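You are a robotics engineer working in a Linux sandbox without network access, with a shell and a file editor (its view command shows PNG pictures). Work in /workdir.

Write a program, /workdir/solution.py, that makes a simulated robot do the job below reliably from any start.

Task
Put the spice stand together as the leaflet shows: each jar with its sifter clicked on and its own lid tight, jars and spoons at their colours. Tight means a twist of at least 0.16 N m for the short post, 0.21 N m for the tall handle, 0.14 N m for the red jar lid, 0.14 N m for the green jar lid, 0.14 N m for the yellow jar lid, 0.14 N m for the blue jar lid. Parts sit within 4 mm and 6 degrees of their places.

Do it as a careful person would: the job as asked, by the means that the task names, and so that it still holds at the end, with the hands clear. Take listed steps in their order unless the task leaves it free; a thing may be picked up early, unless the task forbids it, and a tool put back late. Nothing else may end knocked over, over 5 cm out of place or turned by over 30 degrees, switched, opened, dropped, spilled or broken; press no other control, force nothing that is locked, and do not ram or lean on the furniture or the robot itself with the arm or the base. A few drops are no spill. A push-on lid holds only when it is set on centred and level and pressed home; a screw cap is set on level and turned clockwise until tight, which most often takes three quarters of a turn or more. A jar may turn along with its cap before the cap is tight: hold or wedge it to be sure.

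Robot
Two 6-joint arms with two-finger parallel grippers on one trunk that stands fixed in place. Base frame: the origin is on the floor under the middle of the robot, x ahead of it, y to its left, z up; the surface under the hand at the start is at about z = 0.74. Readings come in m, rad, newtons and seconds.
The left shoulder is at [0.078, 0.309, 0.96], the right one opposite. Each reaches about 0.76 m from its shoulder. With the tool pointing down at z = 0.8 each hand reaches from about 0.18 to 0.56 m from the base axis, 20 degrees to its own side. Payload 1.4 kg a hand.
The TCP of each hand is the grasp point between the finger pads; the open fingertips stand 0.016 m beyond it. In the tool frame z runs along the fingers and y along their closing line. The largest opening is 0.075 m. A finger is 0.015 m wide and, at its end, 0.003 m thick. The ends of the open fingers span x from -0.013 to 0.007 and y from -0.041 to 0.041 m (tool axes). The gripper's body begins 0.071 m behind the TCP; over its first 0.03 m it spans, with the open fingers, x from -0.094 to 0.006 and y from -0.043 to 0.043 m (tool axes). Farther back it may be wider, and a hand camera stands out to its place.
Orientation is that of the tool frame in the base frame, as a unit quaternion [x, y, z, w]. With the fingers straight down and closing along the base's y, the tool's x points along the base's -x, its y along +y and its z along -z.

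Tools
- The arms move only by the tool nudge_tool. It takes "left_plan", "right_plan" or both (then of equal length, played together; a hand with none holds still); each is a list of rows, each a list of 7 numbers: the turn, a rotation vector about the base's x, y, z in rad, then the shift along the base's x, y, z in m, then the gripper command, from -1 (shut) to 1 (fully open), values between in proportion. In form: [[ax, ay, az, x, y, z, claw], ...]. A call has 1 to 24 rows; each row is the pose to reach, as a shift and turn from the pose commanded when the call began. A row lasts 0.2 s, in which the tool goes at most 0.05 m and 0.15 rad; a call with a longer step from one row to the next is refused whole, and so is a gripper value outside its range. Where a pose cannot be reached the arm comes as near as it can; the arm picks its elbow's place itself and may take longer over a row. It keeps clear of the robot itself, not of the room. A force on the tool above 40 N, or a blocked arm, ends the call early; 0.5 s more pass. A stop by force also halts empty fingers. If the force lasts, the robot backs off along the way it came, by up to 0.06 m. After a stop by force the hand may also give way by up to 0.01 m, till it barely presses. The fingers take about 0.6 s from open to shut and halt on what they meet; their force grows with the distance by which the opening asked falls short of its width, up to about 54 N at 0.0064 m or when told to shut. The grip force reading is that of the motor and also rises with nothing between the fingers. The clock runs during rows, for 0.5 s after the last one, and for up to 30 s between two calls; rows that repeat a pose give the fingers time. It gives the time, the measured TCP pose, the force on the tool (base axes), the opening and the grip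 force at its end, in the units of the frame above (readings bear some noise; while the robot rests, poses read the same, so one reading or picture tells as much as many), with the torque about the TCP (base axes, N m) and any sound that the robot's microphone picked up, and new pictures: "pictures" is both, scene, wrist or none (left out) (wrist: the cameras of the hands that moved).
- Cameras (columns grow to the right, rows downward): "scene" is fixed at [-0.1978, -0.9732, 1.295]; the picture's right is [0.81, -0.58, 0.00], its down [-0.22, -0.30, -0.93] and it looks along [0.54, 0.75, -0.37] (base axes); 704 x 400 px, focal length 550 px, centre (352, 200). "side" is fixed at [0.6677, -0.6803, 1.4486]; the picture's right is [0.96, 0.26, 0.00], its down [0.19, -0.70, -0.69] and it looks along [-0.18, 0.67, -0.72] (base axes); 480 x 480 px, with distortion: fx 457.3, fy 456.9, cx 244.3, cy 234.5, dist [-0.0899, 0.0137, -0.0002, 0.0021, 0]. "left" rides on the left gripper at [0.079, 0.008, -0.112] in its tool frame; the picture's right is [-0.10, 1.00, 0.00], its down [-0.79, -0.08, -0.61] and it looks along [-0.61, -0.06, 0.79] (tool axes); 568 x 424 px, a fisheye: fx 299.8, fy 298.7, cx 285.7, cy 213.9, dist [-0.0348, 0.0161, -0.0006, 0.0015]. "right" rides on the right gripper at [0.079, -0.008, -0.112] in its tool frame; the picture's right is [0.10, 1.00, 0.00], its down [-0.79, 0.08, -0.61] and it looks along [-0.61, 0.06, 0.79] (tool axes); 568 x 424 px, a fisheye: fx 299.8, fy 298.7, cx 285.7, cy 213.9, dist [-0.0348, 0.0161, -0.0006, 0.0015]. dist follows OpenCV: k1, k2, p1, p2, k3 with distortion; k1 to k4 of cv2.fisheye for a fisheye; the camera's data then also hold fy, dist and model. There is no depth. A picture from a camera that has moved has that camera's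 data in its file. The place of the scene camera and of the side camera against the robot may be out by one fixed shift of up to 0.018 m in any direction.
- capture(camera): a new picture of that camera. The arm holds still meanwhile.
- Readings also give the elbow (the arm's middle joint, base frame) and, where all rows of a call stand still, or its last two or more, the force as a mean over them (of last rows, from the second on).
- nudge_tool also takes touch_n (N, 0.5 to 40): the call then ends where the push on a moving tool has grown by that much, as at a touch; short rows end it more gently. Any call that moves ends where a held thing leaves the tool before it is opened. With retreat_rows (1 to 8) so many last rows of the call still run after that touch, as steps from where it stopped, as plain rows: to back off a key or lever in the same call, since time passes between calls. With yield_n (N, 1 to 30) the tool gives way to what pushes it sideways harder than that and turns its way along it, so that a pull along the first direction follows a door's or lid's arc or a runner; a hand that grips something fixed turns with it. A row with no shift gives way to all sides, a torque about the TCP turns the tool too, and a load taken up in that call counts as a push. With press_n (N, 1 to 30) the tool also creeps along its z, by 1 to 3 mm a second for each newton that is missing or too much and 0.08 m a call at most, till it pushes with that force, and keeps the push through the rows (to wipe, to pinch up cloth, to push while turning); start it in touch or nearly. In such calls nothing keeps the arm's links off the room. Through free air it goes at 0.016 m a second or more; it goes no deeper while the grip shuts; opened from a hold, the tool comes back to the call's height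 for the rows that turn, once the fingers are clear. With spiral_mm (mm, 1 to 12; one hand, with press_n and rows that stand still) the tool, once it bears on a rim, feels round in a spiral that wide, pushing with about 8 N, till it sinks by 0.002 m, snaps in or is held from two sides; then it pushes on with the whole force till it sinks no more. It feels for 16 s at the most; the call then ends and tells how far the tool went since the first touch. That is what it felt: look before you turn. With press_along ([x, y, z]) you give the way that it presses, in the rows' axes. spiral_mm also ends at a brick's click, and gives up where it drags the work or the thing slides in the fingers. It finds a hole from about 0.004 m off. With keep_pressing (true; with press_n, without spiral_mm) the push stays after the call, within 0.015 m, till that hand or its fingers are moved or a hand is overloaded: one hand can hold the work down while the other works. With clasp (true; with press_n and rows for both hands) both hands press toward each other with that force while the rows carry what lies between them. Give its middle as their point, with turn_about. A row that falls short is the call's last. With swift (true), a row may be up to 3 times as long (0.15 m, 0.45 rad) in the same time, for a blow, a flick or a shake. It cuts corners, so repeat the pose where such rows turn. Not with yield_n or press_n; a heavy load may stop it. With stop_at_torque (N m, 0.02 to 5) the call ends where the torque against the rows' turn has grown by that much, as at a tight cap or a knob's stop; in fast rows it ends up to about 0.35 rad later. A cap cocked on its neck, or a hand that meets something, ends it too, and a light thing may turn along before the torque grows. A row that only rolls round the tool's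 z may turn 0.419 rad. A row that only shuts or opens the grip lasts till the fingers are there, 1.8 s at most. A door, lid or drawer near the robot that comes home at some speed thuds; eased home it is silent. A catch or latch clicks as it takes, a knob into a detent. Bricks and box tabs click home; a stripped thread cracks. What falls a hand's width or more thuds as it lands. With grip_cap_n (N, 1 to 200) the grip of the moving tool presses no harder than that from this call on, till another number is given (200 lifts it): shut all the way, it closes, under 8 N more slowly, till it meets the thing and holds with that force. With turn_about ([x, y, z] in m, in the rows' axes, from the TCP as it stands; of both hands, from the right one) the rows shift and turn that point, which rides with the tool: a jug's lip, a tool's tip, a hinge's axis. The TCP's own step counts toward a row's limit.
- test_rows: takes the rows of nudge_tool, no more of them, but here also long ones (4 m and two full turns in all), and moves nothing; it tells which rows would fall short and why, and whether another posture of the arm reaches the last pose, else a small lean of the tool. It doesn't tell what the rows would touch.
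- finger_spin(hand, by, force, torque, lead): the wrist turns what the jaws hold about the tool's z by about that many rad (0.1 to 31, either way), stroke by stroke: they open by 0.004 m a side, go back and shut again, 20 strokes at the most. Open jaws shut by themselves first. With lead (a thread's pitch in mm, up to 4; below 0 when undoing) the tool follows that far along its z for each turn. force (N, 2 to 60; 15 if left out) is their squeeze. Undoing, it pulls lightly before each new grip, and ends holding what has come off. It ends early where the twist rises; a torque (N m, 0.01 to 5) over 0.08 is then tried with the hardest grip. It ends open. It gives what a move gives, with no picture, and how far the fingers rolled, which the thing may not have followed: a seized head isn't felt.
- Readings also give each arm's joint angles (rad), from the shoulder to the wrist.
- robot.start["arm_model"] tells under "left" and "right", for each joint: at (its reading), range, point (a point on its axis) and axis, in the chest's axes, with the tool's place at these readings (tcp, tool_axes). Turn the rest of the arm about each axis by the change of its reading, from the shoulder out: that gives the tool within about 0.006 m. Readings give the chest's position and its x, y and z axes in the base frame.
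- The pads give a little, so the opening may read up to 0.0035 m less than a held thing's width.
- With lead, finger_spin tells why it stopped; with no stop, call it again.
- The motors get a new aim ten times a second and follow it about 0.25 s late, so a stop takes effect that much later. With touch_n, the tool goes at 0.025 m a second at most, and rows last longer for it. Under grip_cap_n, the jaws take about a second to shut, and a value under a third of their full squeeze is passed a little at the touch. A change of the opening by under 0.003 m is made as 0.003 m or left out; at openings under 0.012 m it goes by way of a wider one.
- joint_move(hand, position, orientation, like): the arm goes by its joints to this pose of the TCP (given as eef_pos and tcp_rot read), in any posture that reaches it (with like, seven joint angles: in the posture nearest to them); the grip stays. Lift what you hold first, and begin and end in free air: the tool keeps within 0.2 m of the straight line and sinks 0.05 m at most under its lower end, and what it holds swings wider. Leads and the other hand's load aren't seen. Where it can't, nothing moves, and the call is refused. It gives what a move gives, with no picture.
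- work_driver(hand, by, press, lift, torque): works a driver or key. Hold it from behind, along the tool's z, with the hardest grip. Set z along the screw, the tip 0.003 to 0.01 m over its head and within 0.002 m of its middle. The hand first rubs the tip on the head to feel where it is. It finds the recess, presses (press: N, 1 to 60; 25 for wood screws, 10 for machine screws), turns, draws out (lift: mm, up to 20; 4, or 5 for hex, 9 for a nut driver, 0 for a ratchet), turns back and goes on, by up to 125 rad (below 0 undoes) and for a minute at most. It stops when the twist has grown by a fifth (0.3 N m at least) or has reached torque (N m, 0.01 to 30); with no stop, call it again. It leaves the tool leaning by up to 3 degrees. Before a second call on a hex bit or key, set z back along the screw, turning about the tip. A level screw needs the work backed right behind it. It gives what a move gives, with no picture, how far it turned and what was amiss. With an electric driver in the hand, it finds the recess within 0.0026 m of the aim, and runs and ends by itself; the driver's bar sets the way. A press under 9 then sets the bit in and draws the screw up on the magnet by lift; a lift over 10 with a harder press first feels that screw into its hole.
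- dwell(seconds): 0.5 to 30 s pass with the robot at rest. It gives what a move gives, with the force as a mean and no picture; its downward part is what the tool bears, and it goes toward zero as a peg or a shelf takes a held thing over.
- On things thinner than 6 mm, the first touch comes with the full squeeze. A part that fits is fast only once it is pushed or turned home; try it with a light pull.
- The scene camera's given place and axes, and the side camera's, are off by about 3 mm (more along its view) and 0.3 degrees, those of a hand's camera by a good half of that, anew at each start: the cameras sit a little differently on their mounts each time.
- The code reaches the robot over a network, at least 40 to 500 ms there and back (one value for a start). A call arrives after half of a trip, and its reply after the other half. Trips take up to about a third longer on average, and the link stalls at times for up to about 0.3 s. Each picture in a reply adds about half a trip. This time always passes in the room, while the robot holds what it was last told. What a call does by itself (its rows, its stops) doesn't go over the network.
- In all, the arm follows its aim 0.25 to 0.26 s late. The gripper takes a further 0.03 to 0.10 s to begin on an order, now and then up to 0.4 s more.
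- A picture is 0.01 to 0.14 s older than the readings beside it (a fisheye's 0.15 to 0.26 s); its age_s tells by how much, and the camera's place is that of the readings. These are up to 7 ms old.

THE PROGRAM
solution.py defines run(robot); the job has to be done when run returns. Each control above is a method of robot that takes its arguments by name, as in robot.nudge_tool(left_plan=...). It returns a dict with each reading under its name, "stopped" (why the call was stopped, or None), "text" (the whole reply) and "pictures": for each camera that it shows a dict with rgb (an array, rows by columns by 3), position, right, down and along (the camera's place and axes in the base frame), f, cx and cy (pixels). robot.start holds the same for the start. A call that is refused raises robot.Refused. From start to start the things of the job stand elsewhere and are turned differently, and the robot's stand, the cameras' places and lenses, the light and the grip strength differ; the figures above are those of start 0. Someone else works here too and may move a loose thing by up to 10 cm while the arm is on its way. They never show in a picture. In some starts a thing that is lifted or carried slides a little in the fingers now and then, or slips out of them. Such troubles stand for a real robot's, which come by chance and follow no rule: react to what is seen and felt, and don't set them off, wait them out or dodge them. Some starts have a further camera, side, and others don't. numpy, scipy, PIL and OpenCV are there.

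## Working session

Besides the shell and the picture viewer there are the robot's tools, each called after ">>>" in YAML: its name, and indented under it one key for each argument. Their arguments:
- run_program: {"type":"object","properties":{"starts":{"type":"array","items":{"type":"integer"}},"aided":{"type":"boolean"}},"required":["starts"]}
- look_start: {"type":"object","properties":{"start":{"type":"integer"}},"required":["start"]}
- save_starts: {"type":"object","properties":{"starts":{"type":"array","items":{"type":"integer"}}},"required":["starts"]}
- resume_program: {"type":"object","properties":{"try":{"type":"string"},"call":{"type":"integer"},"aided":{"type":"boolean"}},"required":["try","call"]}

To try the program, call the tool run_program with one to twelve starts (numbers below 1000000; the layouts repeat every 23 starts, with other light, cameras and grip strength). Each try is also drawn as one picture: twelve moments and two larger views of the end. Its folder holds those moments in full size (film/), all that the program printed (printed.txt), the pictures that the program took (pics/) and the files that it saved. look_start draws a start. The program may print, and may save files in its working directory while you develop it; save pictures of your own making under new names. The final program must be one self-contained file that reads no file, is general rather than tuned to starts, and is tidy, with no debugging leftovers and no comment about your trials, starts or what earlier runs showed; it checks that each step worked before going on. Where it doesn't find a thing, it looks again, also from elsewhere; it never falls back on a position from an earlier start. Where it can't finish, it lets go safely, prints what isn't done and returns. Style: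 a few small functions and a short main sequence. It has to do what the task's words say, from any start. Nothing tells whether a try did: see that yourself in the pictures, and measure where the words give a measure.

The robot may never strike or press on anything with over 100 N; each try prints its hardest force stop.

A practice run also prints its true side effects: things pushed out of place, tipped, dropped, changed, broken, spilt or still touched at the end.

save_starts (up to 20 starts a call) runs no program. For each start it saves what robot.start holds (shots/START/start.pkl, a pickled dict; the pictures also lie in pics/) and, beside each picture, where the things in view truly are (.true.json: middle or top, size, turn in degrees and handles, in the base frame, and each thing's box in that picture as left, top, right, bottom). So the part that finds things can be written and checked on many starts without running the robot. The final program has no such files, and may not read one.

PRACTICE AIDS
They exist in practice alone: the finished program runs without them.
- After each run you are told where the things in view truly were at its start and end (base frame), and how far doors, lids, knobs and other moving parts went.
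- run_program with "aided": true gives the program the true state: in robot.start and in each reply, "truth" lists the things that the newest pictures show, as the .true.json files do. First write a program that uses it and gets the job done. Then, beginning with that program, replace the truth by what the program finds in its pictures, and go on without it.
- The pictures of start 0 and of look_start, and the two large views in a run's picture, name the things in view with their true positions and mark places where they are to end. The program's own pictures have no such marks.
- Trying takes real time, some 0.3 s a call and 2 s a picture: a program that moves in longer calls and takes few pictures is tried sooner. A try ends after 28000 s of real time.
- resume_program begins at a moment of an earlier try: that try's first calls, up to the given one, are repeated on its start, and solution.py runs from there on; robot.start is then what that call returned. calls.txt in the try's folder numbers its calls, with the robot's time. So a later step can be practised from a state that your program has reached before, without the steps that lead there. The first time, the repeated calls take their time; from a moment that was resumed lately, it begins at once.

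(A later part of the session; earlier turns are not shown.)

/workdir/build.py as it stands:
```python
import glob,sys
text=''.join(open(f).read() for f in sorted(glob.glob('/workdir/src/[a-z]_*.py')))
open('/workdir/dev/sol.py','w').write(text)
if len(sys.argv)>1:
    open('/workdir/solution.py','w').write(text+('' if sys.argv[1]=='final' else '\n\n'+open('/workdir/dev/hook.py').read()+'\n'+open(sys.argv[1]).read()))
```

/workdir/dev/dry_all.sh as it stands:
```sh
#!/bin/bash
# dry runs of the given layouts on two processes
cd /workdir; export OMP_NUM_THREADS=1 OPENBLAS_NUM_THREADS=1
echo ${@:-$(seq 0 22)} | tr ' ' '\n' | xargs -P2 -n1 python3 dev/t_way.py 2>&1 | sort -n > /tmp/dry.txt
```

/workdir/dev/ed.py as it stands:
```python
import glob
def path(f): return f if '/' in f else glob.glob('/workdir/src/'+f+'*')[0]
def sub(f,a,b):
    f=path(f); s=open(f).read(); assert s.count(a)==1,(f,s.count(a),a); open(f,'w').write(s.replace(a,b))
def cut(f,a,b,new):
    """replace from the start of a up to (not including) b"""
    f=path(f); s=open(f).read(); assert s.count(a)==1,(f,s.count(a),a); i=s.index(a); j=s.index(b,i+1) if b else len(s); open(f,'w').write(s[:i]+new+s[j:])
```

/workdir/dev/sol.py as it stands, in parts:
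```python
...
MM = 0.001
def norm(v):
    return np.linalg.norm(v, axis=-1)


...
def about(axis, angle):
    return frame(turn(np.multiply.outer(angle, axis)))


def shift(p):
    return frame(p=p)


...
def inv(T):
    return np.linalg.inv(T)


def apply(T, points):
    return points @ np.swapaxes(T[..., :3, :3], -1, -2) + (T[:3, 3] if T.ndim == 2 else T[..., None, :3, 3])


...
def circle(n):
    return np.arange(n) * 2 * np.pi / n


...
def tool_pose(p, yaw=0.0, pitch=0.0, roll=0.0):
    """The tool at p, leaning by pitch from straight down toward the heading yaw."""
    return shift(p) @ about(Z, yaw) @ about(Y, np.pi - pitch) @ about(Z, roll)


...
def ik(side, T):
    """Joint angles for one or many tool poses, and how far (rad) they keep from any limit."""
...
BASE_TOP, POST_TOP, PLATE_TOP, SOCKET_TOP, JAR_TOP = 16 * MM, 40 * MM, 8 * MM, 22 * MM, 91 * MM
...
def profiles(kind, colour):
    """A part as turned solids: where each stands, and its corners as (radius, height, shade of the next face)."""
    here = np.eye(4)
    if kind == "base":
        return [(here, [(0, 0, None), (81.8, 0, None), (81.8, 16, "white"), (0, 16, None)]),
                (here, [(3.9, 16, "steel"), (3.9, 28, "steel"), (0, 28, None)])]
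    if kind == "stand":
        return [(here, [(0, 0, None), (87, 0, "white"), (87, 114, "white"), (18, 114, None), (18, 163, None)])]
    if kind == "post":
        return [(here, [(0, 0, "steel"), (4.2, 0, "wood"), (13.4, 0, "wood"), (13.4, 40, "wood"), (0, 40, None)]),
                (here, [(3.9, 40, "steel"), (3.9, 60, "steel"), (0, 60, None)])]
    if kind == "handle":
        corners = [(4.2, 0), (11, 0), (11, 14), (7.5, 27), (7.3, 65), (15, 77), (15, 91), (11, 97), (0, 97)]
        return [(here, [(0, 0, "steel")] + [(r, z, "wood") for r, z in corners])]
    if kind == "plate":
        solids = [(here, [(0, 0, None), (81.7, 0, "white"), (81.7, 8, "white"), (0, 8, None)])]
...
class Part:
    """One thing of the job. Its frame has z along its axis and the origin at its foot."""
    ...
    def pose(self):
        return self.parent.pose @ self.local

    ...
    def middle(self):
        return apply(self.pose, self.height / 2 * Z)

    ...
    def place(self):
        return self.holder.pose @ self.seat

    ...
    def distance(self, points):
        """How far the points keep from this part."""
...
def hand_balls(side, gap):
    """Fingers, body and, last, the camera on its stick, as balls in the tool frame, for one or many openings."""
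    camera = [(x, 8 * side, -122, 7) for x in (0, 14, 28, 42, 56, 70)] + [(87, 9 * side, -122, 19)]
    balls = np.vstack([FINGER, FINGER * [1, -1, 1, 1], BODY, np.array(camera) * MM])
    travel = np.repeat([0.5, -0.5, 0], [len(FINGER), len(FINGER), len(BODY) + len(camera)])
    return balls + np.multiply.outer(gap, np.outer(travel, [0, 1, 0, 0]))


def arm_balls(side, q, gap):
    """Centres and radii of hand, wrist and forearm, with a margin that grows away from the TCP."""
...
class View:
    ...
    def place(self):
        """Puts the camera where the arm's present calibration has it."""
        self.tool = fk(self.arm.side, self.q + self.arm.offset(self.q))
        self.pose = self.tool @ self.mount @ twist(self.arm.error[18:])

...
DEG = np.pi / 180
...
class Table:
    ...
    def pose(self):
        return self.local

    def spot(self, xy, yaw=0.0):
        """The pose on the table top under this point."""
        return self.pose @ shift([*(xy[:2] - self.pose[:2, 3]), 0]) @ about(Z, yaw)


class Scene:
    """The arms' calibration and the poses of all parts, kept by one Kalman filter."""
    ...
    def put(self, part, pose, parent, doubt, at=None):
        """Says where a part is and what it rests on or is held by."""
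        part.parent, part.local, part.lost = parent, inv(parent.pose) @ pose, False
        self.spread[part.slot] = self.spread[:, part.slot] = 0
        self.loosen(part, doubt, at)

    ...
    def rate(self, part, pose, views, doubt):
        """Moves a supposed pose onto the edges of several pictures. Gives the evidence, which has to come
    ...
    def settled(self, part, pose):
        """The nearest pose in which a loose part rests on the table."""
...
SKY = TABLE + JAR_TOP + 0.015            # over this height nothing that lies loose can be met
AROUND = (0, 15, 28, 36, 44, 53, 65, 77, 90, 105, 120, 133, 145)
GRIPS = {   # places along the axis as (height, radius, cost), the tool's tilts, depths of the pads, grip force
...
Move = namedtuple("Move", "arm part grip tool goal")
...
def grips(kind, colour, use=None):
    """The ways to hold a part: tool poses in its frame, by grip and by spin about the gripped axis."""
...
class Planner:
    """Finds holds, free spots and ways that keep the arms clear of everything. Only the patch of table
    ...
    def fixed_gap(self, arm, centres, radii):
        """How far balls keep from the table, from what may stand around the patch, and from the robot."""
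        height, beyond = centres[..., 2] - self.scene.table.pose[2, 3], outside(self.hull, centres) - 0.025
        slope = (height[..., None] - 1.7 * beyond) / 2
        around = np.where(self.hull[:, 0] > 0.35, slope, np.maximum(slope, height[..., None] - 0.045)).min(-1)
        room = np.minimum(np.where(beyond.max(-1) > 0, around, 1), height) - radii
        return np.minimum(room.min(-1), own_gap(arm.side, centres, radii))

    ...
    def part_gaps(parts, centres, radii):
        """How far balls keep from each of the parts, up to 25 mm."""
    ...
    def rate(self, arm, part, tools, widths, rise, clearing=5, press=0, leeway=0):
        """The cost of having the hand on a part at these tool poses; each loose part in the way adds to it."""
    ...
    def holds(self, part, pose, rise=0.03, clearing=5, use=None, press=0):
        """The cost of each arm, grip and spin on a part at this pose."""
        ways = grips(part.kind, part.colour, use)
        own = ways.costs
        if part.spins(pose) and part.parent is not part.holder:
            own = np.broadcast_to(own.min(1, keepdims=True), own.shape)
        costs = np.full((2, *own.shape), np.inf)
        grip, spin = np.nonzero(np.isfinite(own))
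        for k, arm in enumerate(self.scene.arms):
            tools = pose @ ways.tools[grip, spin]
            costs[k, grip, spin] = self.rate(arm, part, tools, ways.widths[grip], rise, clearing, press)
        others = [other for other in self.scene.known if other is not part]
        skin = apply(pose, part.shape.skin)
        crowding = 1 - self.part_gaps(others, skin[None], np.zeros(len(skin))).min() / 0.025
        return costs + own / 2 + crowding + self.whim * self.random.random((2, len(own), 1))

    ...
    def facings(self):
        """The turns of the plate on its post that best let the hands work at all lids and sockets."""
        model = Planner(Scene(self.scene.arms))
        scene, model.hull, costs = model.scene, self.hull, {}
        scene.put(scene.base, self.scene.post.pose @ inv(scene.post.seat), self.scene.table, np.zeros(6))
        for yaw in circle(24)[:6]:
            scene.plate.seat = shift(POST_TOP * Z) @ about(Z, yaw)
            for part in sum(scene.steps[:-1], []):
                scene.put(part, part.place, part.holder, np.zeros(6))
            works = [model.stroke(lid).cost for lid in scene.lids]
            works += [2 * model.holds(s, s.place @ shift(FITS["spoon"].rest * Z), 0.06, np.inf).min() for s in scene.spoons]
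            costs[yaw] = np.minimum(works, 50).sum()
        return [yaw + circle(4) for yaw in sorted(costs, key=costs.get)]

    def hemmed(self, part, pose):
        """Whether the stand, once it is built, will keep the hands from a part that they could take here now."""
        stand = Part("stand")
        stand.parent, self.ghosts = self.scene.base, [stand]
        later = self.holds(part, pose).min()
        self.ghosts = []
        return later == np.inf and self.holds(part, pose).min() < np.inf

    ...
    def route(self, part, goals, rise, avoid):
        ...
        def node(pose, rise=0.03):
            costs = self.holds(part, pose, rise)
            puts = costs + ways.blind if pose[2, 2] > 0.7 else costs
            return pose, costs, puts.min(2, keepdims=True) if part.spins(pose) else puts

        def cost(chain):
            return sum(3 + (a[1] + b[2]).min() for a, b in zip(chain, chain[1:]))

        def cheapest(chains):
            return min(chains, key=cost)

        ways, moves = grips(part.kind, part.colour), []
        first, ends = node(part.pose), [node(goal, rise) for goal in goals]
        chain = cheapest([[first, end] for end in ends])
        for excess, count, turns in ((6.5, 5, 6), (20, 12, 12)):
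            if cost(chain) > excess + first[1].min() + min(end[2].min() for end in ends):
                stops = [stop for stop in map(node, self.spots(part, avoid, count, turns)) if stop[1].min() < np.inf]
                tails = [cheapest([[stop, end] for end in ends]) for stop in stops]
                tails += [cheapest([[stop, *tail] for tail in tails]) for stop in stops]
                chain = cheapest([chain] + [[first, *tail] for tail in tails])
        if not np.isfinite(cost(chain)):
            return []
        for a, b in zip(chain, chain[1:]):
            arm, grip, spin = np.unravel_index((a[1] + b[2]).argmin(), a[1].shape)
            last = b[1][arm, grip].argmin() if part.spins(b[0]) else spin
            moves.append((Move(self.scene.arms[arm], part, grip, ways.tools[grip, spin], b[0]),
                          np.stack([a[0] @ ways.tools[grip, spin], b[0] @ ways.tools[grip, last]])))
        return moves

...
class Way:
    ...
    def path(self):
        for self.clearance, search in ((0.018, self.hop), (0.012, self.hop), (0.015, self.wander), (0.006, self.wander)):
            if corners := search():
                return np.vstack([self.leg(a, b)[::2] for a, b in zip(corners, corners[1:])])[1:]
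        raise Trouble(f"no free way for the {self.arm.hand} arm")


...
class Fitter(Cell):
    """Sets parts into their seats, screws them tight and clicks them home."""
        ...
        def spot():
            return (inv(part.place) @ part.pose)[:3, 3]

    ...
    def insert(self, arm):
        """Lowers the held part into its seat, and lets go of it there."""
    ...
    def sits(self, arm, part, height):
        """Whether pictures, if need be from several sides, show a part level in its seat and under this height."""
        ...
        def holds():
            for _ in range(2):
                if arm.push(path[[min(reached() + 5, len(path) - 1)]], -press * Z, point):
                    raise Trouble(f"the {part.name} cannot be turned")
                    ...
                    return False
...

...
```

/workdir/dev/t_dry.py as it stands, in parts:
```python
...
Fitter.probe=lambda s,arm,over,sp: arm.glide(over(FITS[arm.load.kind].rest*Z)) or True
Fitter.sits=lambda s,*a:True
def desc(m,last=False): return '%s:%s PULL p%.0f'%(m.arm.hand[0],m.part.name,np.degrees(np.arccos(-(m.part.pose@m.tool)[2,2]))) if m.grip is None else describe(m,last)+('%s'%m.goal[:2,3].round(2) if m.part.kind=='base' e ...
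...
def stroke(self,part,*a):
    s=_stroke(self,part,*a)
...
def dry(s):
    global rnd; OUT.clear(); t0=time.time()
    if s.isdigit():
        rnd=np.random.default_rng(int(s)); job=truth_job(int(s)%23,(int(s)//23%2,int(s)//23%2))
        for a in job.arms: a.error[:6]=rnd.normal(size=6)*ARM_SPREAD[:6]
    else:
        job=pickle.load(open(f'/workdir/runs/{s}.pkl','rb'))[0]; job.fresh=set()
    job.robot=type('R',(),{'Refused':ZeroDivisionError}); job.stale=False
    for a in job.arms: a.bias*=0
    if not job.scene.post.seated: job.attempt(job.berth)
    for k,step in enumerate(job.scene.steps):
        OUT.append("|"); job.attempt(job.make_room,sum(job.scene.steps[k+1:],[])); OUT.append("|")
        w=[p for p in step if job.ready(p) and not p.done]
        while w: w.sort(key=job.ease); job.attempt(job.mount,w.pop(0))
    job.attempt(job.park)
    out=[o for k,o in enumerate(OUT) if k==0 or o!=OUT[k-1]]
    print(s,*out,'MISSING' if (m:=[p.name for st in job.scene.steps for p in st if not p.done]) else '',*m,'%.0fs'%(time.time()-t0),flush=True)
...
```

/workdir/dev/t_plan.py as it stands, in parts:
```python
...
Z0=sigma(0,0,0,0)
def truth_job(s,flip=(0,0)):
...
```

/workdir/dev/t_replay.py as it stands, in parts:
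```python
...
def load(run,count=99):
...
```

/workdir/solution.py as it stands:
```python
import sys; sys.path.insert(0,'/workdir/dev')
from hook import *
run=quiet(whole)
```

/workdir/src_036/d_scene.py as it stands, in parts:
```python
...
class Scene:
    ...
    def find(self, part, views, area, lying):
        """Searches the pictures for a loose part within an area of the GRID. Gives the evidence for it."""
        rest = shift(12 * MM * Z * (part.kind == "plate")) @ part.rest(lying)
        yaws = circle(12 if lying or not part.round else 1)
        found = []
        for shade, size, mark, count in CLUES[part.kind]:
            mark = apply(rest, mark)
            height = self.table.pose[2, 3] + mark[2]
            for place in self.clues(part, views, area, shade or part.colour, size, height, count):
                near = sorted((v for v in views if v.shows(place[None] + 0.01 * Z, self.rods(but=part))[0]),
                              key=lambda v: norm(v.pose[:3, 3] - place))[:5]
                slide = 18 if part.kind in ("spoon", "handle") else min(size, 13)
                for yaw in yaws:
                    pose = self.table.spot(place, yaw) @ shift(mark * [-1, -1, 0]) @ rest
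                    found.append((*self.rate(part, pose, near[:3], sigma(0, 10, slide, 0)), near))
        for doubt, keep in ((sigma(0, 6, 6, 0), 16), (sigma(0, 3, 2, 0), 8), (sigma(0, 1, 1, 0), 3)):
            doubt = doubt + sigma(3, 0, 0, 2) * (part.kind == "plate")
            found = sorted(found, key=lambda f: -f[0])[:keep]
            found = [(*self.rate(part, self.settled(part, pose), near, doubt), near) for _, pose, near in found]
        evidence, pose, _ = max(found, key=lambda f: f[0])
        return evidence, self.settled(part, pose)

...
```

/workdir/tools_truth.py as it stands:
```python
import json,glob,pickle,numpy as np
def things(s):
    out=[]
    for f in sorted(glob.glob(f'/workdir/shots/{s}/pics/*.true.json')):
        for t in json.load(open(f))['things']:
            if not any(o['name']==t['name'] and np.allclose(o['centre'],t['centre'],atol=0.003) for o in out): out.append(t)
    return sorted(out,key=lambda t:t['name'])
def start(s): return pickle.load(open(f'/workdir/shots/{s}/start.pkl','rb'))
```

```bash
cd /workdir && cat > /tmp/far2.py <<'E'
import sys; sys.path[:0]=['/workdir/dev','/workdir']
from t_plan import *
np.set_printoptions(precision=3,suppress=True,linewidth=200)
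for s in (20,14,4):
    job=truth_job(s,(1,0)); sc=job.scene; P=job.planner; p=sc.post
    print(s,p.middle,p.pose[:3,3],p.pose[:3,2],[(o.name,o.middle[:2].round(2).tolist()) for o in sc.known if norm(o.middle-p.middle)<.16 and o is not p])
    res=[]
    sp=about(Z,circle(72))
    for h in (4,6,9,13,21):
      for tilt in list(range(-160,-85,5))+list(range(90,165,5)):
        for depth in (15,12,9,3):
            tools=p.pose@shift(h*MM*Z)@sp@tool_pose(np.zeros(3),0,tilt*DEG)@shift(-depth*MM*Z)
            balls=hand_balls(0,27*MM)
            own=(p.distance(apply(tools,balls[:,:3]))-balls[:,3]).min(1)
            for arm in sc.arms:
                ways=np.stack([tools,tools@shift(-.025*Z),tools@shift(-.06*Z),shift(.03*Z)@tools],1)
                q,spare=ik(arm.side,ways); ok=np.flatnonzero((spare[:,0]>0.02)&(own>-.4*MM))
                if not len(ok): continue
                fg=P.fixed_gap(arm,*arm_balls(arm.side,q[ok,0],np.full(len(ok),.027)))
                ok=ok[fg>-.3*MM]
                if not len(ok): continue
                c=P.rate(arm,p,tools[ok],np.full(len(ok),.027),.03)
                for k,cc in zip(ok,c): res.append((spare[k].min(),cc,arm.hand,h,tilt,depth,k*5,np.degrees(np.arccos(-tools[k,2,2])),np.degrees(np.arcsin(abs(tools[k,2,1]))),q[k,0]))
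    res.sort(key=lambda r:-r[0]); print(len(res))
    for r in res[:6]: print('  spare %.2f cost %.1f %s h%d t%d d%d spin%d p%.0f i%.0f'%r[:-1],r[-1])
    res.sort(key=lambda r:r[1])
    for r in res[:6]: print(' *spare %.2f cost %.1f %s h%d t%d d%d spin%d p%.0f i%.0f'%r[:-1],r[-1])
E
python3 /tmp/far2.py
```

```text
20 [ 0.75  -0.017  0.753] [ 0.722 -0.007  0.753] [ 0.946 -0.326  0.   ] [('yellow jar', [0.65, -0.09]), ('handle', [0.63, 0.02])]
18
  spare 0.21 cost 21.8 right h4 t140 d15 spin220 p61 i40 [ 0.42   1.424  0.762 -0.087  1.794  0.959]
  spare 0.20 cost 21.8 right h6 t140 d15 spin220 p61 i40 [ 0.417  1.435  0.74  -0.075  1.791  0.958]
  spare 0.19 cost 21.9 right h9 t140 d15 spin220 p61 i40 [ 0.414  1.452  0.705 -0.057  1.788  0.956]
  spare 0.17 cost 22.0 right h13 t140 d15 spin220 p61 i40 [ 0.409  1.476  0.653 -0.031  1.784  0.954]
  spare 0.16 cost 19.0 right h4 t135 d15 spin220 p57 i40 [0.397 1.46  0.645 0.043 1.703 0.956]
  spare 0.15 cost 16.6 right h4 t140 d15 spin215 p58 i35 [0.433 1.467 0.626 0.055 1.838 0.911]
 *spare 0.15 cost 16.6 right h4 t140 d15 spin215 p58 i35 [0.433 1.467 0.626 0.055 1.838 0.911]
 *spare 0.14 cost 16.7 right h6 t140 d15 spin215 p58 i35 [0.43  1.482 0.596 0.07  1.836 0.909]
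 *spare 0.12 cost 16.8 right h9 t140 d15 spin215 p58 i35 [0.427 1.506 0.546 0.096 1.833 0.907]
 *spare 0.09 cost 17.0 right h13 t140 d15 spin215 p58 i35 [0.422 1.547 0.46  0.139 1.829 0.905]
 *spare 0.16 cost 19.0 right h4 t135 d15 spin220 p57 i40 [0.397 1.46  0.645 0.043 1.703 0.956]
 *spare 0.15 cost 19.1 right h6 t135 d15 spin220 p57 i40 [0.394 1.474 0.616 0.059 1.701 0.955]
14 [ 0.742 -0.083  0.753] [ 0.771 -0.076  0.753] [-0.97  -0.242  0.   ] [('green lid', [0.71, -0.22])]
0
4 [0.737 0.036 0.753] [0.727 0.008 0.753] [0.326 0.946 0.   ] [('green lid', [0.75, -0.04]), ('yellow lid', [0.72, 0.12]), ('blue jar', [0.64, 0.0])]
35
  spare 0.20 cost 17.6 left h13 t90 d15 spin125 p55 i55 [ 0.335  1.45   0.735 -0.003  1.574  1.573]
  spare 0.20 cost 17.6 left h21 t90 d15 spin125 p55 i55 [ 0.322  1.45   0.734 -0.002  1.563  1.565]
  spare 0.20 cost 17.6 left h9 t90 d15 spin125 p55 i55 [ 0.342  1.45   0.734 -0.002  1.58   1.577]
  spare 0.20 cost 17.7 left h6 t90 d15 spin125 p55 i55 [ 0.348  1.45   0.733 -0.002  1.584  1.58 ]
  spare 0.20 cost 17.9 left h4 t90 d15 spin125 p55 i55 [ 0.351  1.45   0.733 -0.002  1.587  1.582]
  spare 0.16 cost 17.9 left h21 t-90 d15 spin305 p55 i55 [ 0.473  1.499  0.629  0.058  1.686 -1.489]
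 *spare 0.10 cost 8.5 left h4 t90 d15 spin130 p50 i50 [0.351 1.534 0.486 0.25  1.585 1.583]
 *spare 0.10 cost 8.5 left h6 t90 d15 spin130 p50 i50 [0.347 1.533 0.487 0.249 1.583 1.581]
 *spare 0.10 cost 8.6 left h9 t90 d15 spin130 p50 i50 [0.342 1.533 0.488 0.248 1.579 1.578]
 *spare 0.10 cost 8.7 left h13 t90 d15 spin130 p50 i50 [0.335 1.532 0.489 0.248 1.574 1.573]
 *spare 0.12 cost 8.8 left h13 t95 d15 spin130 p50 i50 [0.363 1.498 0.55  0.222 1.682 1.591]
 *spare 0.13 cost 8.9 left h21 t95 d15 spin130 p50 i50 [0.349 1.496 0.556 0.218 1.671 1.582]
```

```bash
cd /workdir && python3 - <<'E'
import sys; sys.path.insert(0,'dev')
from ed import *
sub('f_','90, 105, 120, 133, 145)','90, 105, 120, 131, 138, 145)')
sub('f_','''        first, ends = node(part.pose), [node(goal, rise) for goal in goals]
''','''        rolls = np.arange(3 if part.round and part.lying else 1) * 5 * DEG
        first = min(map(node, part.pose @ about(Z, rolls)), key=lambda start: start[1].min())
        ends = [node(goal, rise) for goal in goals]
''')
sub('f_','''            moves.append((Move(self.scene.arms[arm], part, grip, ways.tools[grip, spin], b[0]),
                          np.stack([a[0] @ ways.tools[grip, spin], b[0] @ ways.tools[grip, last]])))
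''','''            tools = np.stack([a[0] @ ways.tools[grip, spin], b[0] @ ways.tools[grip, last]])
            moves.append((Move(self.scene.arms[arm], part, grip, inv(part.pose) @ tools[0], b[0]), tools))
''')
sub('/workdir/dev/t_dry.py','(int(s)//23%2,int(s)//23%2)','(1,int(s)//23%2)')
E
python3 build.py; cat > /tmp/far3.py <<'E'
import sys; sys.path[:0]=['/workdir/dev','/workdir']
from t_plan import *
np.set_printoptions(precision=3,suppress=True,linewidth=200)
r=np.random.default_rng(0)
for s in (20,14,4):
    out=[]
    for k in range(12):
        job=truth_job(s,(1,0)); sc=job.scene; P=job.planner; p=sc.post
        p.local=inv(sc.table.pose)@sc.settled(p,shift(r.normal(size=3)*.003)@shift(p.middle)@about(Z,r.normal()*.04)@shift(-p.middle)@p.pose)
        sc.table.local=shift(r.normal()*.002*Z)@sc.table.local
        hs=[P.holds(p,p.pose@about(Z,a*5*DEG)) for a in range(3)]
        out.append('%d/%.0f'%(sum(np.isfinite(h).sum() for h in hs),min(h.min() for h in hs)))
    print(s,*out)
E
python3 /tmp/far3.py
```

```text
20 4/17 2/21 5/15 6/14 3/17 5/15 6/14 4/17 6/14 3/17 5/15 2/21
14 18/3 11/3 3/3 22/3 10/3 3/3 4/14 2/14 3/14 18/3 13/3 13/3
4 46/9 56/5 66/8 49/9 54/5 50/9 55/9 60/9 49/9 61/9 44/9 47/9
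```

```bash
cd /workdir && rm -f /tmp/fail/*; (time timeout 570 dev/dry_all.sh 20 7 14 4 2 16 11 21 30 43 37 27) 2>&1 | grep real; cat /tmp/dry.txt | sed 's/ ~[0-9None]*\/[0-9.]*s//g'
```

```text
real	6m10.389s
2 r:red jar h64 t-0 p0>up r:base h23 t15 p15>up[ 0.45 -0.1 ] | r:post h53 t-77 p56 i55>ly (r195/0) | (r120/15) | | l:sifter h5 t-30 p30>up | (r75/0) (r75/10) (r90/10) r:green lid PULL p45 (r60/30) | l:blue spoon h58 t90 p0>ly  46s
4 l:sifter h5 t-0 p0>up l:sifter h5 t10 p10>up l:base h23 t-0 p0>up[0.41 0.04] | r:green spoon h58 t62 p29 i15>ly r:yellow spoon h58 t62 p26>ly l:blue spoon h58 t-90 p0>ly | l:post h53 t65 p54 i50>ly (l195/0) | (l135/15) | | (l75/10) (l60/0) r:green lid PULL p62 (l60/30) | r:green spoon h58 t76 p11>ly l:red spoon h58 t-76 p9>ly r:yellow spoon h58 t48 p40>ly  69s
7 l:yellow spoon h58 t90 p15 i15>ly l:base h23 t-15 p15>up[0.45 0.1 ] | (l195/0) | (l120/15) | | r:red lid h12 t-0 p0>up (l90/10) (l75/0) r:yellow lid PULL p45 (l60/30) l:blue lid PULL p55 (l75/10) | r:yellow spoon h58 t90 p2>ly !!no hand can bring blue spoon to its place MISSING blue spoon 48s
11 l:sifter h5 t-0 p0>up l:handle h46 t65 p22>ly l:base h23 t-15 p15>up[0.44 0.07] | l:post h21 t-131 p41>ly (l210/0) | (l120/15) | | (l60/30) (l90/10) (l75/10) l:green lid PULL p55 (l75/0) | l:yellow spoon h58 t-90 p2>ly l:green spoon h58 t-90 p3>ly l:blue spoon h58 t-90 p0>ly !!blue spoon cannot be put there as it is held  57s
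14 r:green jar h64 t-0 p0>up r:handle h46 t-105 p18>ly l:base h23 t-30 p30>up[ 0.42 -0.06] | r:post h53 t36 p58 i25>ly (r195/0) | (r120/15) | | (r90/10) (r60/30) (r60/0) | l:blue spoon h58 t90 p0>ly  60s
16 | r:sifter h5 t-0 p0>up | (l210/0) | (l120/15) | | (l90/10) (r90/10) (l45/10) (l90/10) |  55s
20 r:base h23 t-0 p0>up[ 0.4  -0.04] | r:yellow jar h64 t-45 p45>up r:post h6 t-131 p55 i40>ly (r195/0) | (r135/15) | (r60/0) (r90/10) (r45/10) (r90/10) | l:green spoon h58 t90 p3>ly l:yellow spoon h58 t90 p2>ly l:blue spoon h58 t90 p0>ly  60s
21 r:red jar h64 t-0 p0>up r:post h21 t-105 p15>ly r:base h23 t-15 p15>up[ 0.44 -0.07] | (r195/0) | (r120/15) | | (r75/10) (r60/0) (r60/30) |  59s
27 l:sifter h5 t-0 p0>up l:base h23 t-0 p0>up[0.41 0.04] | r:green spoon h58 t62 p29 i15>ly r:yellow spoon h58 t62 p26>ly | l:post h53 t65 p54 i50>ly (l195/0) | (l135/15) | | (l60/30) (l75/0) l:yellow lid h12 t-48 p48>up (l90/10) r:green lid PULL p62 (l75/10) | r:green spoon h58 t76 p11>ly r:blue spoon h58 t90 p15 i15>ly  59s
30 l:yellow spoon h58 t69 p19>ly l:base h23 t-15 p15>up[0.45 0.1 ] | (l195/0) | (l120/15) | | (l75/0) (l60/30) r:yellow lid PULL p45 (l75/10) l:blue lid PULL p55 l:blue lid h12 t-48 p48>up (l90/10) | !!no hand can bring blue spoon to its place MISSING blue spoon 43s
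37 r:green jar h64 t-0 p0>up r:handle h56 t77 p10>ly l:base h23 t-30 p30>up[ 0.42 -0.06] | r:post h53 t36 p58 i25>ly (r195/0) | (r120/15) | | (r90/10) (r60/0) (r60/30) | l:yellow spoon h58 t76 p12>ly l:blue spoon h58 t90 p0>ly  59s
43 r:base h23 t-0 p0>up[ 0.4  -0.04] | r:yellow jar h64 t-45 p45>up r:post h6 t-131 p55 i40>ly (r195/0) | l:handle h46 t-131 p45 i10>ly (r135/15) | (r60/0) (r90/10) (r45/10) (r90/10) | l:green spoon h58 t90 p3>ly l:yellow spoon h58 t90 p2>ly l:blue spoon h58 t90 p0>ly  66s
```

```bash
cd /workdir && ls /tmp/fail; cat /tmp/m.py; cat > /tmp/l7.py <<'E'
import sys,pickle,glob; sys.path[:0]=['/workdir/dev','/workdir']
from t_plan import *
np.set_printoptions(precision=3,suppress=True,linewidth=200)
job=truth_job(7,(1,0)); sc=job.scene; P=job.planner; p=sc.spoons[2]
print('start base',sc.base.middle,[(s.name,s.pose[:2,3],s.pose[:2,2]) for s in sc.spoons])
h=P.holds(p,p.pose); print(np.isfinite(h).sum((1,2)),h.min())
for b in ([.45,.1],[.43,.09],[.41,.04],[.44,.07]):
    sc.put(sc.base,sc.table.spot(np.array(b)),sc.table,Z0); h=P.holds(p,p.pose); print(b,np.isfinite(h).sum((1,2)),h.min(),P.hemmed(p,p.pose),sc.base.distance(apply(p.pose,p.shape.skin)).min())
job,part=pickle.load(open(sorted(glob.glob('/tmp/fail/7_*move.pkl'))[0],'rb')); P=job.planner; sc=job.scene
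print(part.pose[:3,3],part.pose[:3,2],sc.base.middle); h=P.holds(part,part.pose); print(np.isfinite(h).sum((1,2)),h.min())
g=P.holds(part,part.place@shift(.015*Z),.06); print(np.isfinite(g).sum((1,2)),g.min())
E
python3 /tmp/l7.py
```

```text
30_0_move.pkl
7_0_move.pkl
import sys,glob,pickle; sys.path[:0]=['/workdir/dev','/workdir']
from sol import *
np.set_printoptions(precision=2,suppress=True,linewidth=200)
for f in sorted(glob.glob('/tmp/fail/*move.pkl')):
    job,part=pickle.load(open(f,'rb')); P=job.planner; g=grips(part.kind,part.colour)
    a=P.holds(part,part.pose); goal=part.place@shift(FITS[part.kind].rest*Z); b=P.holds(part,goal,.062)
    lab=['%+.0f/%d'%(np.degrees(np.arccos(-t[0,2,2]))*np.sign(t[0,2,0]),round(norm(t[0,:3,3]-p)*1e3)) for t,p in zip(g.tools,g.points)]
    print(f[10:],part.name,part.middle[:2],'axis',part.pose[:2,2],'seat',goal[:2,3],'base',job.scene.base.middle[:2],'spots',len(P.spots(part,[(job.scene.base.middle,.104)]))//6)
    for n,c in(('pick',a),('seat',b)):
        print('   ',n,[(('l','r')[k],lab[i],round(c[k,i].min(),1),int(np.isfinite(c[k,i]).sum())) for k in (0,1) for i in range(len(lab)) if np.isfinite(c[k,i].min())][:9])
start base [0.463 0.003 0.754] [('green spoon', array([0.393, 0.315]), array([-0.035, -0.998])), ('yellow spoon', array([0.443, 0.296]), array([-0.052, -0.998])), ('blue spoon', array([0.485, 0.313]), array([-0., -1.])), ('red spoon', array([0.328, 0.293]), array([-0.173, -0.981]))]
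[11  0] 0.726534253295533
[0.45, 0.1] [11  0] 0.726534253295533 False 0.04032288892750614
[0.43, 0.09] [11  0] 0.726534253295533 False 0.056597976863825575
[0.41, 0.04] [11  0] 0.726534253295533 False 0.11043423212320953
[0.44, 0.07] [11  0] 0.726534253295533 False 0.0719335357038275
[0.485 0.313 0.745] [-0. -1.  0.] [0.448 0.096 0.754]
[0 0] inf
[33 60] 1.080870056185318
```

```bash
cd /workdir && cat > /tmp/l7.py <<'E'
import sys,pickle,glob; sys.path[:0]=['/workdir/dev','/workdir']
from t_plan import *
np.set_printoptions(precision=3,suppress=True,linewidth=200)
for f in sorted(glob.glob('/tmp/fail/*move.pkl')):
  job,part=pickle.load(open(f,'rb')); P=job.planner; sc=job.scene
  for o in sc.known:
    if o is part: continue
    o.lost=True; h=P.holds(part,part.pose); o.lost=False
    if np.isfinite(h).any(): print(f,o.name,o.middle-sc.base.middle,o.pose[:3,0],np.isfinite(h).sum(),h.min())
E
python3 /tmp/l7.py
```

```text
Traceback (most recent call last):
  File "/tmp/l7.py", line 8, in <module>
    o.lost=True; h=P.holds(part,part.pose); o.lost=False
                   ~~~~~~~^^^^^^^^^^^^^^^^
  File "/workdir/dev/sol.py", line 1154, in holds
    costs[k, grip, spin] = self.rate(arm, part, tools, ways.widths[grip], rise, clearing, press)
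                           ~~~~~~~~~^^^^^^^^^^^^^^^^^^^^^^^^^^^^^^^^^^^^^^^^^^^^^^^^^^^^^^^^^^^^
  File "/workdir/dev/sol.py", line 1136, in rate
    blocked = (gaps < 0.5 * MM - leeway) & [other.loose for other in others]
              ~~~~~~~~~~~~~~~~~~~~~~~~~~~^~~~~~~~~~~~~~~~~~~~~~~~~~~~~~~~~~~
TypeError: ufunc 'bitwise_and' not supported for the input types, and the inputs could not be safely coerced to any supported types according to the casting rule ''safe''
```

```bash
cd /workdir && python3 - <<'E'
import sys; sys.path.insert(0,'dev')
from ed import *
sub('f_','''        blocked = (gaps < 0.5 * MM - leeway) & [other.loose for other in others]
        least = np.minimum(fixed, np.where(blocked, 1, gaps).min(1))
''','''        blocked = (gaps < 0.5 * MM - leeway) & np.array([other.loose for other in others], bool)
        least = np.minimum(fixed, np.where(blocked, 1, gaps).min(1, initial=1))
''')
sub('f_',"np.zeros(len(skin))).min() / 0.025","np.zeros(len(skin))).min(initial=0.025) / 0.025")
E
python3 build.py; python3 /tmp/l7.py
```

```text
/tmp/fail/30_0_move.pkl base [0. 0. 0.] [0.996 0.087 0.   ] 11 0.338
/tmp/fail/30_0_move.pkl plate [-0.     0.     0.057] [-0.489  0.872  0.   ] 9 0.338
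/tmp/fail/30_0_move.pkl red lid [0.014 0.048 0.095] [-0.489  0.872  0.   ] 2 0.45905548232127064
/tmp/fail/30_0_move.pkl red jar [0.014 0.048 0.051] [-0.489  0.872  0.   ] 2 0.338
/tmp/fail/30_0_move.pkl post [-0.     0.     0.036] [0.996 0.087 0.   ] 11 0.338
/tmp/fail/7_0_move.pkl base [0. 0. 0.] [0.996 0.087 0.   ] 11 0.338
/tmp/fail/7_0_move.pkl plate [0.    0.    0.057] [0.872 0.489 0.   ] 9 0.338
/tmp/fail/7_0_move.pkl green lid [0.014 0.048 0.095] [0.872 0.489 0.   ] 2 0.45905548113436556
/tmp/fail/7_0_move.pkl green jar [0.014 0.048 0.051] [0.872 0.489 0.   ] 3 0.338
/tmp/fail/7_0_move.pkl post [0.    0.    0.036] [0.996 0.087 0.   ] 11 0.338
```

```bash
cd /workdir && cat > /tmp/l7.py <<'E'
import sys,pickle,glob; sys.path[:0]=['/workdir/dev','/workdir']
from t_plan import *
np.set_printoptions(precision=3,suppress=True,linewidth=200)
job,part=pickle.load(open('/tmp/fail/7_0_move.pkl','rb')); P=job.planner; sc=job.scene
for o in [sc.post,*sc.spoons]:
    if o is not part: o.lost=True
h=P.holds(part,part.pose); print(np.isfinite(h).sum(),h.min())
stand=Part('stand'); stand.parent=sc.base; P.ghosts=[stand]
h=P.holds(part,part.pose); print(np.isfinite(h).sum(),h.min(),stand.middle,stand.reach,stand.shape.rods)
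g=grips('spoon','blue')
for a,k,s in zip(*np.nonzero(np.isfinite(h))):
    T=part.pose@g.tools[k,s]; arm=sc.arms[a]; ways=np.stack([T,T@shift(-.025*Z),T@shift(-.06*Z),shift(.03*Z)@T]); c,r=arm_balls(arm.side,ik(arm.side,ways)[0],.0205)
    sc.post.lost=False
    print(T[:3,2],P.part_gaps([stand],c,r).min(),[(o.name,round(x,4)) for o,x in zip(sc.known,P.part_gaps(sc.known,c,r).min(0)) if x<.01])
E
python3 /tmp/l7.py
```

```text
11 0.338
2 0.7136768589565783 [0.448 0.096 0.822] 0.11921094748386157 [[0.    0.    0.    0.    0.    1.    0.114 0.087 0.087]
 [0.    0.    0.114 0.    0.    1.    0.049 0.018 0.018]]
[ 0.  0. -1.] 0.0030966012834747966 [('green lid', np.float64(-0.0015)), ('green jar', np.float64(0.0079)), ('blue spoon', np.float64(0.0051)), ('sifter', np.float64(0.0052))]
[ 0.  0. -1.] 0.0010966012834746838 [('green lid', np.float64(-0.0035)), ('green jar', np.float64(0.006)), ('blue spoon', np.float64(0.005)), ('sifter', np.float64(0.0033))]
```

```bash
cd /workdir && python3 - <<'E'
import sys; sys.path.insert(0,'dev')
from ed import *
sub('b_','(87, 0, "white"), (87, 114, "white"), (18, 114, None), (18, 163, None)','(91, 0, "white"), (91, 122, "white"), (20, 122, None), (20, 165, None)')
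E
python3 build.py; rm -f /tmp/fail/*; (time timeout 570 dev/dry_all.sh 7 30 11 34 12 19 5 15 ) 2>&1 | grep real; cat /tmp/dry.txt | sed 's/ ~[0-9None]*\/[0-9.]*s//g'
```

```text
real	3m32.682s
5 r:red jar h64 t-0 p0>up r:base h23 t-0 p0>up[ 0.41 -0.05] | r:red spoon h58 t48 p37>ly | l:post h30 t-105 p21 i15>ly (r195/0) | (r120/15) | | (r60/30) (r60/0) (r90/10) | l:yellow spoon h58 t-90 p2>ly r:red spoon h58 t55 p30>ly  53s
7 l:yellow spoon h58 t90 p15 i15>ly l:base h23 t-15 p15>up[0.45 0.1 ] | l:blue spoon h58 t90 p0>ly | (l195/0) | (l120/15) | | r:red lid h12 t-0 p0>up (l90/10) (l75/0) r:yellow lid PULL p45 (l60/30) l:blue lid PULL p55 (l75/10) | r:yellow spoon h58 t90 p2>ly l:blue spoon h58 t76 p14>ly  45s
11 l:sifter h5 t-0 p0>up l:handle h46 t65 p22>ly l:base h23 t-15 p15>up[0.44 0.07] | l:post h21 t-131 p41>ly (l210/0) | (l120/15) | | (l60/30) (l90/10) (l75/10) l:green lid PULL p55 (l75/0) | l:yellow spoon h58 t-90 p2>ly l:green spoon h58 t-90 p3>ly l:blue spoon h58 t-90 p0>ly !!blue spoon cannot be put there as it is held  53s
12 l:sifter h5 t-0 p0>up l:sifter h5 t10 p10>up l:base h23 t15 p15>up[0.41 0.04] | r:green spoon h58 t62 p25>ly l:yellow spoon h58 t-90 p2>ly l:blue spoon h58 t-76 p14>ly | l:post h21 t-90 p5>ly (l210/0) | (l120/15) | | (l75/10) (l60/30) (l45/0) |  55s
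15 l:sifter h5 t-0 p0>up r:post h30 t-90 p0>ly l:base h23 t-30 p30>up[0.41 0.04] | r:post h30 t-90 p15 i15>ly (l195/0) | (l135/15) | | r:sifter PULL p35 | (l60/30) (l45/0) (l75/10) | l:green spoon h58 t90 p3>ly l:yellow spoon h58 t-76 p12>ly  63s
19 r:sifter h5 t10 p10>up r:base h23 t-0 p0>up[ 0.41 -0.05] | r:post h21 t-131 p42 i10>ly (r195/0) | (r135/15) | (r90/10) (r75/0) (r60/30) r:green lid PULL p62 (r75/0) | !!no hand can bring yellow spoon to its place l:green spoon h58 t-76 p11>ly MISSING yellow spoon 47s
30 l:yellow spoon h58 t69 p19>ly l:base h23 t-15 p15>up[0.45 0.1 ] | l:blue spoon h58 t90 p0>ly | (l195/0) | (l120/15) | | (l75/0) (l60/30) r:yellow lid PULL p45 (l75/10) l:blue lid PULL p55 l:blue lid h12 t-48 p48>up (l90/10) | l:blue spoon h58 t76 p14>ly  41s
34 l:sifter h5 t-0 p0>up l:handle h46 t-105 p18>ly l:base h23 t-15 p15>up[0.44 0.07] | l:post h21 t-131 p41>ly (l210/0) | (l120/15) | | (l60/30) (l90/10) (l75/10) l:green lid PULL p55 (l75/0) | l:yellow spoon h58 t-90 p2>ly l:green spoon h58 t-90 p3>ly l:blue spoon h58 t-90 p0>ly  53s
```

```bash
cd /workdir && python3 /tmp/m.py; cat > /tmp/l19.py <<'E'
import sys,pickle,glob; sys.path[:0]=['/workdir/dev','/workdir']
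from t_plan import *
np.set_printoptions(precision=3,suppress=True,linewidth=200)
job,part=pickle.load(open('/tmp/fail/19_0_move.pkl','rb')); P=job.planner; sc=job.scene
print([(s.name,s.seated,s.middle[:2]) for s in sc.spoons])
for o in sc.known:
    if o is part: continue
    o.lost=True; h=P.holds(part,part.place@shift(.015*Z),.062); h0=P.holds(part,part.pose); o.lost=False
    print(o.name,np.isfinite(h0).sum(),np.isfinite(h).sum(),end=' | ')
E
python3 /tmp/l19.py
```

```text
19_0_move.pkl yellow spoon [0.26 0.14] axis [ 0.71 -0.71] seat [ 0.48 -0.06] base [ 0.41 -0.05] spots 5
    pick [('l', '-76/13', np.float64(0.4), 3), ('l', '-76/11', np.float64(0.3), 1), ('l', '-90/13', np.float64(0.3), 3), ('l', '-90/11', np.float64(0.2), 2), ('r', '+76/13', np.float64(0.4), 2), ('r', '+76/11', np.float64(0.3), 1), ('r', '+69/13', np.float64(0.4), 2), ('r', '+69/11', np.float64(0.4), 1), ('r', '-76/13', np.float64(0.4), 2)]
    seat []
[('green spoon', False, array([0.246, 0.095])), ('yellow spoon', False, array([0.265, 0.142])), ('blue spoon', False, array([0.302, 0.176])), ('red spoon', False, array([0.217, 0.022]))]
base 26 79 | plate 26 33 | green lid 20 0 | yellow lid 20 0 | blue lid 22 0 | red lid 20 0 | green jar 20 16 | yellow jar 20 12 | blue jar 23 0 | red jar 20 0 | green spoon 20 0 | blue spoon 20 0 | red spoon 20 0 | sifter 20 0 | sifter 20 0 | sifter 20 0 | sifter 20 0 | handle 20 0 | post 26 77 | 
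```

```bash
cd /workdir && python3 - <<'E'
import sys; sys.path.insert(0,'dev')
from ed import *
sub('/workdir/dev/t_dry.py','Fitter.sits=lambda s,*a:True','''def sits(s,arm,part,h):
    if h==3*MM: part.local=part.seat.copy()
    return True
Fitter.sits=sits''')
E
cat > /tmp/fc.py <<'E'
import sys,pickle,glob; sys.path[:0]=['/workdir/dev','/workdir']
from t_plan import *
np.set_printoptions(precision=1,suppress=True,linewidth=200)
for lay,b in ((19,(.41,-.05)),(7,(.45,.1)),(8,None),(22,None),(18,None),(16,None)):
    job=truth_job(lay,(1,0)); model=Planner(Scene(job.arms)); sc=model.scene; model.hull=job.planner.hull
    b=np.array(b or job.scene.base.middle[:2]); sc.put(sc.base,sc.table.spot(b),sc.table,Z0); print(lay,b.round(3).tolist())
    for yaw in circle(24)[:6]:
        sc.plate.seat=shift(POST_TOP*Z)@about(Z,yaw)
        for part in sum(sc.steps[:-1],[]): sc.put(part,part.place,part.holder,Z0)
        st=[model.stroke(l) for l in sc.lids]; hs=[model.holds(s,s.place@shift(.015*Z),.06,np.inf) for s in sc.spoons]
        print('  %2.0f'%(yaw/DEG),np.array([s.cost for s in st]),[round(s.span/DEG) for s in st],np.array([h.min() for h in hs]),[int(np.isfinite(h).any(2).sum()) for h in hs],'%.1f'%(np.minimum([s.cost for s in st]+[2*h.min() for h in hs],50).sum()))
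E
python3 /tmp/fc.py
```

```text
19 [0.41, -0.05]
   0 [5.4 6.2 7.7 5.9] [90, 75, 60, 90] [inf 1.2 1.1 1.3] [0, 20, 20, 6] 82.3
  15 [5.6 6.7 7.7 5.8] [90, 60, 60, 90] [1.3 1.2 1.1 1.3] [10, 17, 20, 8] 35.6
  30 [5.7 8.1 7.6 5.8] [90, 45, 60, 90] [1.2 1.2 1.1 1.3] [11, 16, 12, 8] 36.7
  45 [5.8 9.1 7.5 5.7] [90, 45, 60, 90] [1.2 1.2 1.1 1.3] [12, 15, 16, 9] 37.5
  60 [ 5.8 11.8  6.6  5.5] [90, 30, 75, 90] [1.2 1.2 1.1 1.4] [12, 7, 16, 9] 39.5
  75 [6.  9.3 5.9 5.3] [90, 45, 90, 90] [1.2 1.6 1.1 1.5] [12, 5, 16, 6] 37.3
7 [0.45, 0.1]
   0 [6.  7.7 6.3 5.8] [90, 60, 75, 90] [inf 1.2 1.1 1.3] [0, 9, 30, 20] 82.9
  15 [6.4 7.7 6.  5.6] [75, 60, 90, 90] [inf 1.2 1.1 1.3] [0, 11, 26, 15] 82.8
  30 [6.3 7.7 6.2 5.7] [75, 60, 75, 90] [1.3 1.2 1.1 1.3] [8, 11, 26, 11] 35.7
  45 [6.8 7.7 6.  5.9] [60, 60, 90, 90] [1.2 1.2 1.1 1.6] [8, 10, 28, 11] 36.4
  60 [7.5 7.7 6.  6. ] [90, 60, 90, 90] [1.2 1.4 1.1 1.7] [8, 9, 34, 10] 37.7
  75 [7.5 7.3 5.9 6. ] [75, 60, 90, 90] [1.2 1.2 1.1 2.4] [10, 16, 39, 5] 38.6
8 [0.455, -0.075]
   0 [7.2 6.7 7.7 6.7] [60, 75, 60, 75] [inf 1.2 1.1 1.3] [0, 22, 30, 11] 85.3
  15 [7.3 7.1 7.7 6.7] [60, 60, 60, 75] [inf 1.2 1.1 1.3] [0, 23, 27, 11] 85.9
  30 [7.4 7.7 7.4 7.4] [60, 60, 75, 60] [1.5 1.2 1.1 1.3] [8, 20, 28, 11] 40.1
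  45 [6.7 7.7 7.1 7.3] [75, 60, 60, 60] [1.4 1.2 1.1 1.3] [10, 15, 25, 10] 38.7
  60 [6.7 7.7 6.7 7.2] [75, 60, 75, 60] [1.3 1.2 1.1 1.4] [12, 11, 26, 9] 38.2
  75 [7.3 7.7 6.7 7.2] [60, 60, 75, 60] [1.2 1.2 1.1 inf] [12, 11, 20, 0] 85.8
22 [0.375, -0.095]
   0 [4.7 5.4 7.7 4.9] [120, 75, 60, 90] [inf 1.2 1.4 1.3] [0, 15, 14, 11] 80.3
  15 [4.6 6.4 7.7 4.6] [120, 60, 60, 105] [2.  1.2 1.1 1.3] [8, 14, 12, 11] 34.4
  30 [4.5 8.2 6.9 4.5] [120, 45, 60, 120] [1.5 1.4 1.1 1.3] [10, 13, 18, 11] 34.6
  45 [4.4 9.3 6.5 4.5] [120, 45, 75, 120] [1.4 1.4 1.1 1.3] [10, 6, 19, 10] 35.1
  60 [4.5 7.7 6.1 4.7] [105, 60, 75, 120] [1.4 1.4 1.1 1.4] [10, 3, 20, 8] 33.5
  75 [4.8 7.7 5.4 4.7] [90, 60, 75, 120] [1.2 1.4 1.1 1.5] [12, 3, 20, 6] 33.0
18 [0.466, -0.08]
   0 [7.3 7.4 7.7 7.6] [60, 60, 60, 60] [inf 1.2 1.1 1.3] [0, 24, 30, 11] 87.1
  15 [7.5 7.3 6.8 7.7] [60, 60, 90, 60] [inf 1.2 1.1 1.3] [0, 23, 30, 11] 86.4
  30 [8.1 7.7 7.5 7.9] [60, 60, 90, 60] [1.5 1.2 1.1 1.3] [2, 23, 27, 10] 41.3
  45 [7.6 7.7 7.3 7.5] [60, 60, 60, 60] [1.4 1.2 1.1 1.3] [8, 19, 25, 9] 40.0
  60 [7.4 7.7 7.6 7.3] [75, 60, 60, 60] [1.4 1.2 1.1 1.4] [10, 11, 26, 8] 40.2
  75 [7.5 7.7 7.5 7.2] [60, 60, 60, 60] [1.2 1.2 1.1 inf] [12, 14, 22, 0] 86.8
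16 [0.352, 0.017]
   0 [5.3 6.2 5.9 4.8] [90, 90, 75, 90] [2.2 1.2 1.4 1.3] [6, 13, 4, 11] 34.1
  15 [5.5 7.4 5.1 4.8] [90, 60, 105, 90] [1.3 1.2 1.1 1.3] [8, 13, 8, 11] 32.7
  30 [5.6 9.2 5.1 5. ] [90, 45, 120, 90] [1.2 1.2 1.1 1.3] [11, 12, 10, 11] 34.4
  45 [ 5.7 11.8  5.2  5.2] [90, 30, 90, 90] [1.2 1.4 1.1 1.3] [12, 11, 18, 11] 37.7
  60 [ 5.8 11.5  5.   5.2] [90, 30, 90, 120] [1.2 1.6 1.1 1.3] [12, 3, 19, 10] 37.7
  75 [6.  7.7 4.9 5.2] [90, 60, 90, 105] [1.2 2.8 1.1 1.4] [12, 1, 20, 9] 36.7
```

```bash
cd /workdir && python3 - <<'E'
import sys; sys.path.insert(0,'dev')
from ed import *
sub('f_','''        """The turns of the plate on its post that best let the hands work at all lids and sockets."""
        model = Planner(Scene(self.scene.arms))
        scene, model.hull, costs = model.scene, self.hull, {}
''','''        """The turns of the plate on its post that best let the hands work at all lids and sockets,
        even if it ends up turned a little more or less."""
        model = Planner(Scene(self.scene.arms))
        scene, model.hull, yaws, costs = model.scene, self.hull, circle(24)[:6], []
''')
sub('f_','for yaw in circle(24)[:6]:','for yaw in yaws:')
sub('f_','''            costs[yaw] = np.minimum(works, 50).sum()
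        return [yaw + circle(4) for yaw in sorted(costs, key=costs.get)]
''','''            costs.append(np.minimum(works, 50).sum())
        return yaws[np.argsort(costs + 0.25 * (np.roll(costs, 1) + np.roll(costs, -1))), None] + circle(4)
''')
E
python3 build.py; rm -f /tmp/fail/*; (dev/dry_all.sh $(seq 0 22) > /dev/null 2>&1; echo done > /tmp/dry.done) &
sleep 570; cat /tmp/dry.done
```

```text
cat: /tmp/dry.done: No such file or directory
```

```bash
cd /workdir && for i in $(seq 50); do [ -f /tmp/dry.done ] && break; sleep 10; done; cat /tmp/dry.txt | sed 's/ ~[0-9None]*\/[0-9.]*s//g' | grep -c .; grep -E '!!|MISSING|BODY|Error' /tmp/dry.txt | sed 's/ ~[0-9None]*\/[0-9.]*s//g'; ps aux | grep t_way | head -3
```

```text
23
0 r:base h23 t15 p15>up[ 0.44 -0.07] | r:post h30 t77 p37 i35>ly !!post cannot be put there as it is held r:post h30 t-90 p35 i35>ly (r210/0) | r:blue jar h64 t-45 p45>up (r120/15) | | (r90/10) (l90/30) (r90/30) (r90/10) |  57s
5 r:red jar h64 t-0 p0>up r:base h23 t-0 p0>up[ 0.41 -0.05] | r:red spoon h58 t48 p37>ly | l:post h30 t-105 p21 i15>ly (r195/0) | (r120/15) | (r60/10) r:green lid h12 t-48 p48>up (r90/10) (r90/30) | !!no hand can bring blue spoon to its place MISSING blue spoon 72s
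11 l:sifter h5 t-0 p0>up l:handle h46 t65 p22>ly l:base h23 t-15 p15>up[0.44 0.07] | l:post h21 t-131 p41>ly (l210/0) | (l120/15) | (l60/0) (l90/10) (l90/30) l:green lid PULL p55 l:green lid h12 t-48 p48>up (l90/10) | l:yellow spoon h58 t-90 p2>ly l:green spoon h58 t-90 p3>ly !!red spoon cannot be put there as it is held  53s
19 r:sifter h5 t10 p10>up r:base h23 t-0 p0>up[ 0.41 -0.05] | r:post h21 t-131 p42 i10>ly (r195/0) | (r135/15) | | (r45/0) (r90/30) (r90/10) r:green lid PULL p62 r:green lid h12 t-48 p48>up (r90/10) | !!no hand can bring blue spoon to its place MISSING blue spoon 72s
agent    10676  0.0  0.0   4320  2668 ?        S    20:12   0:00 grep t_way
```

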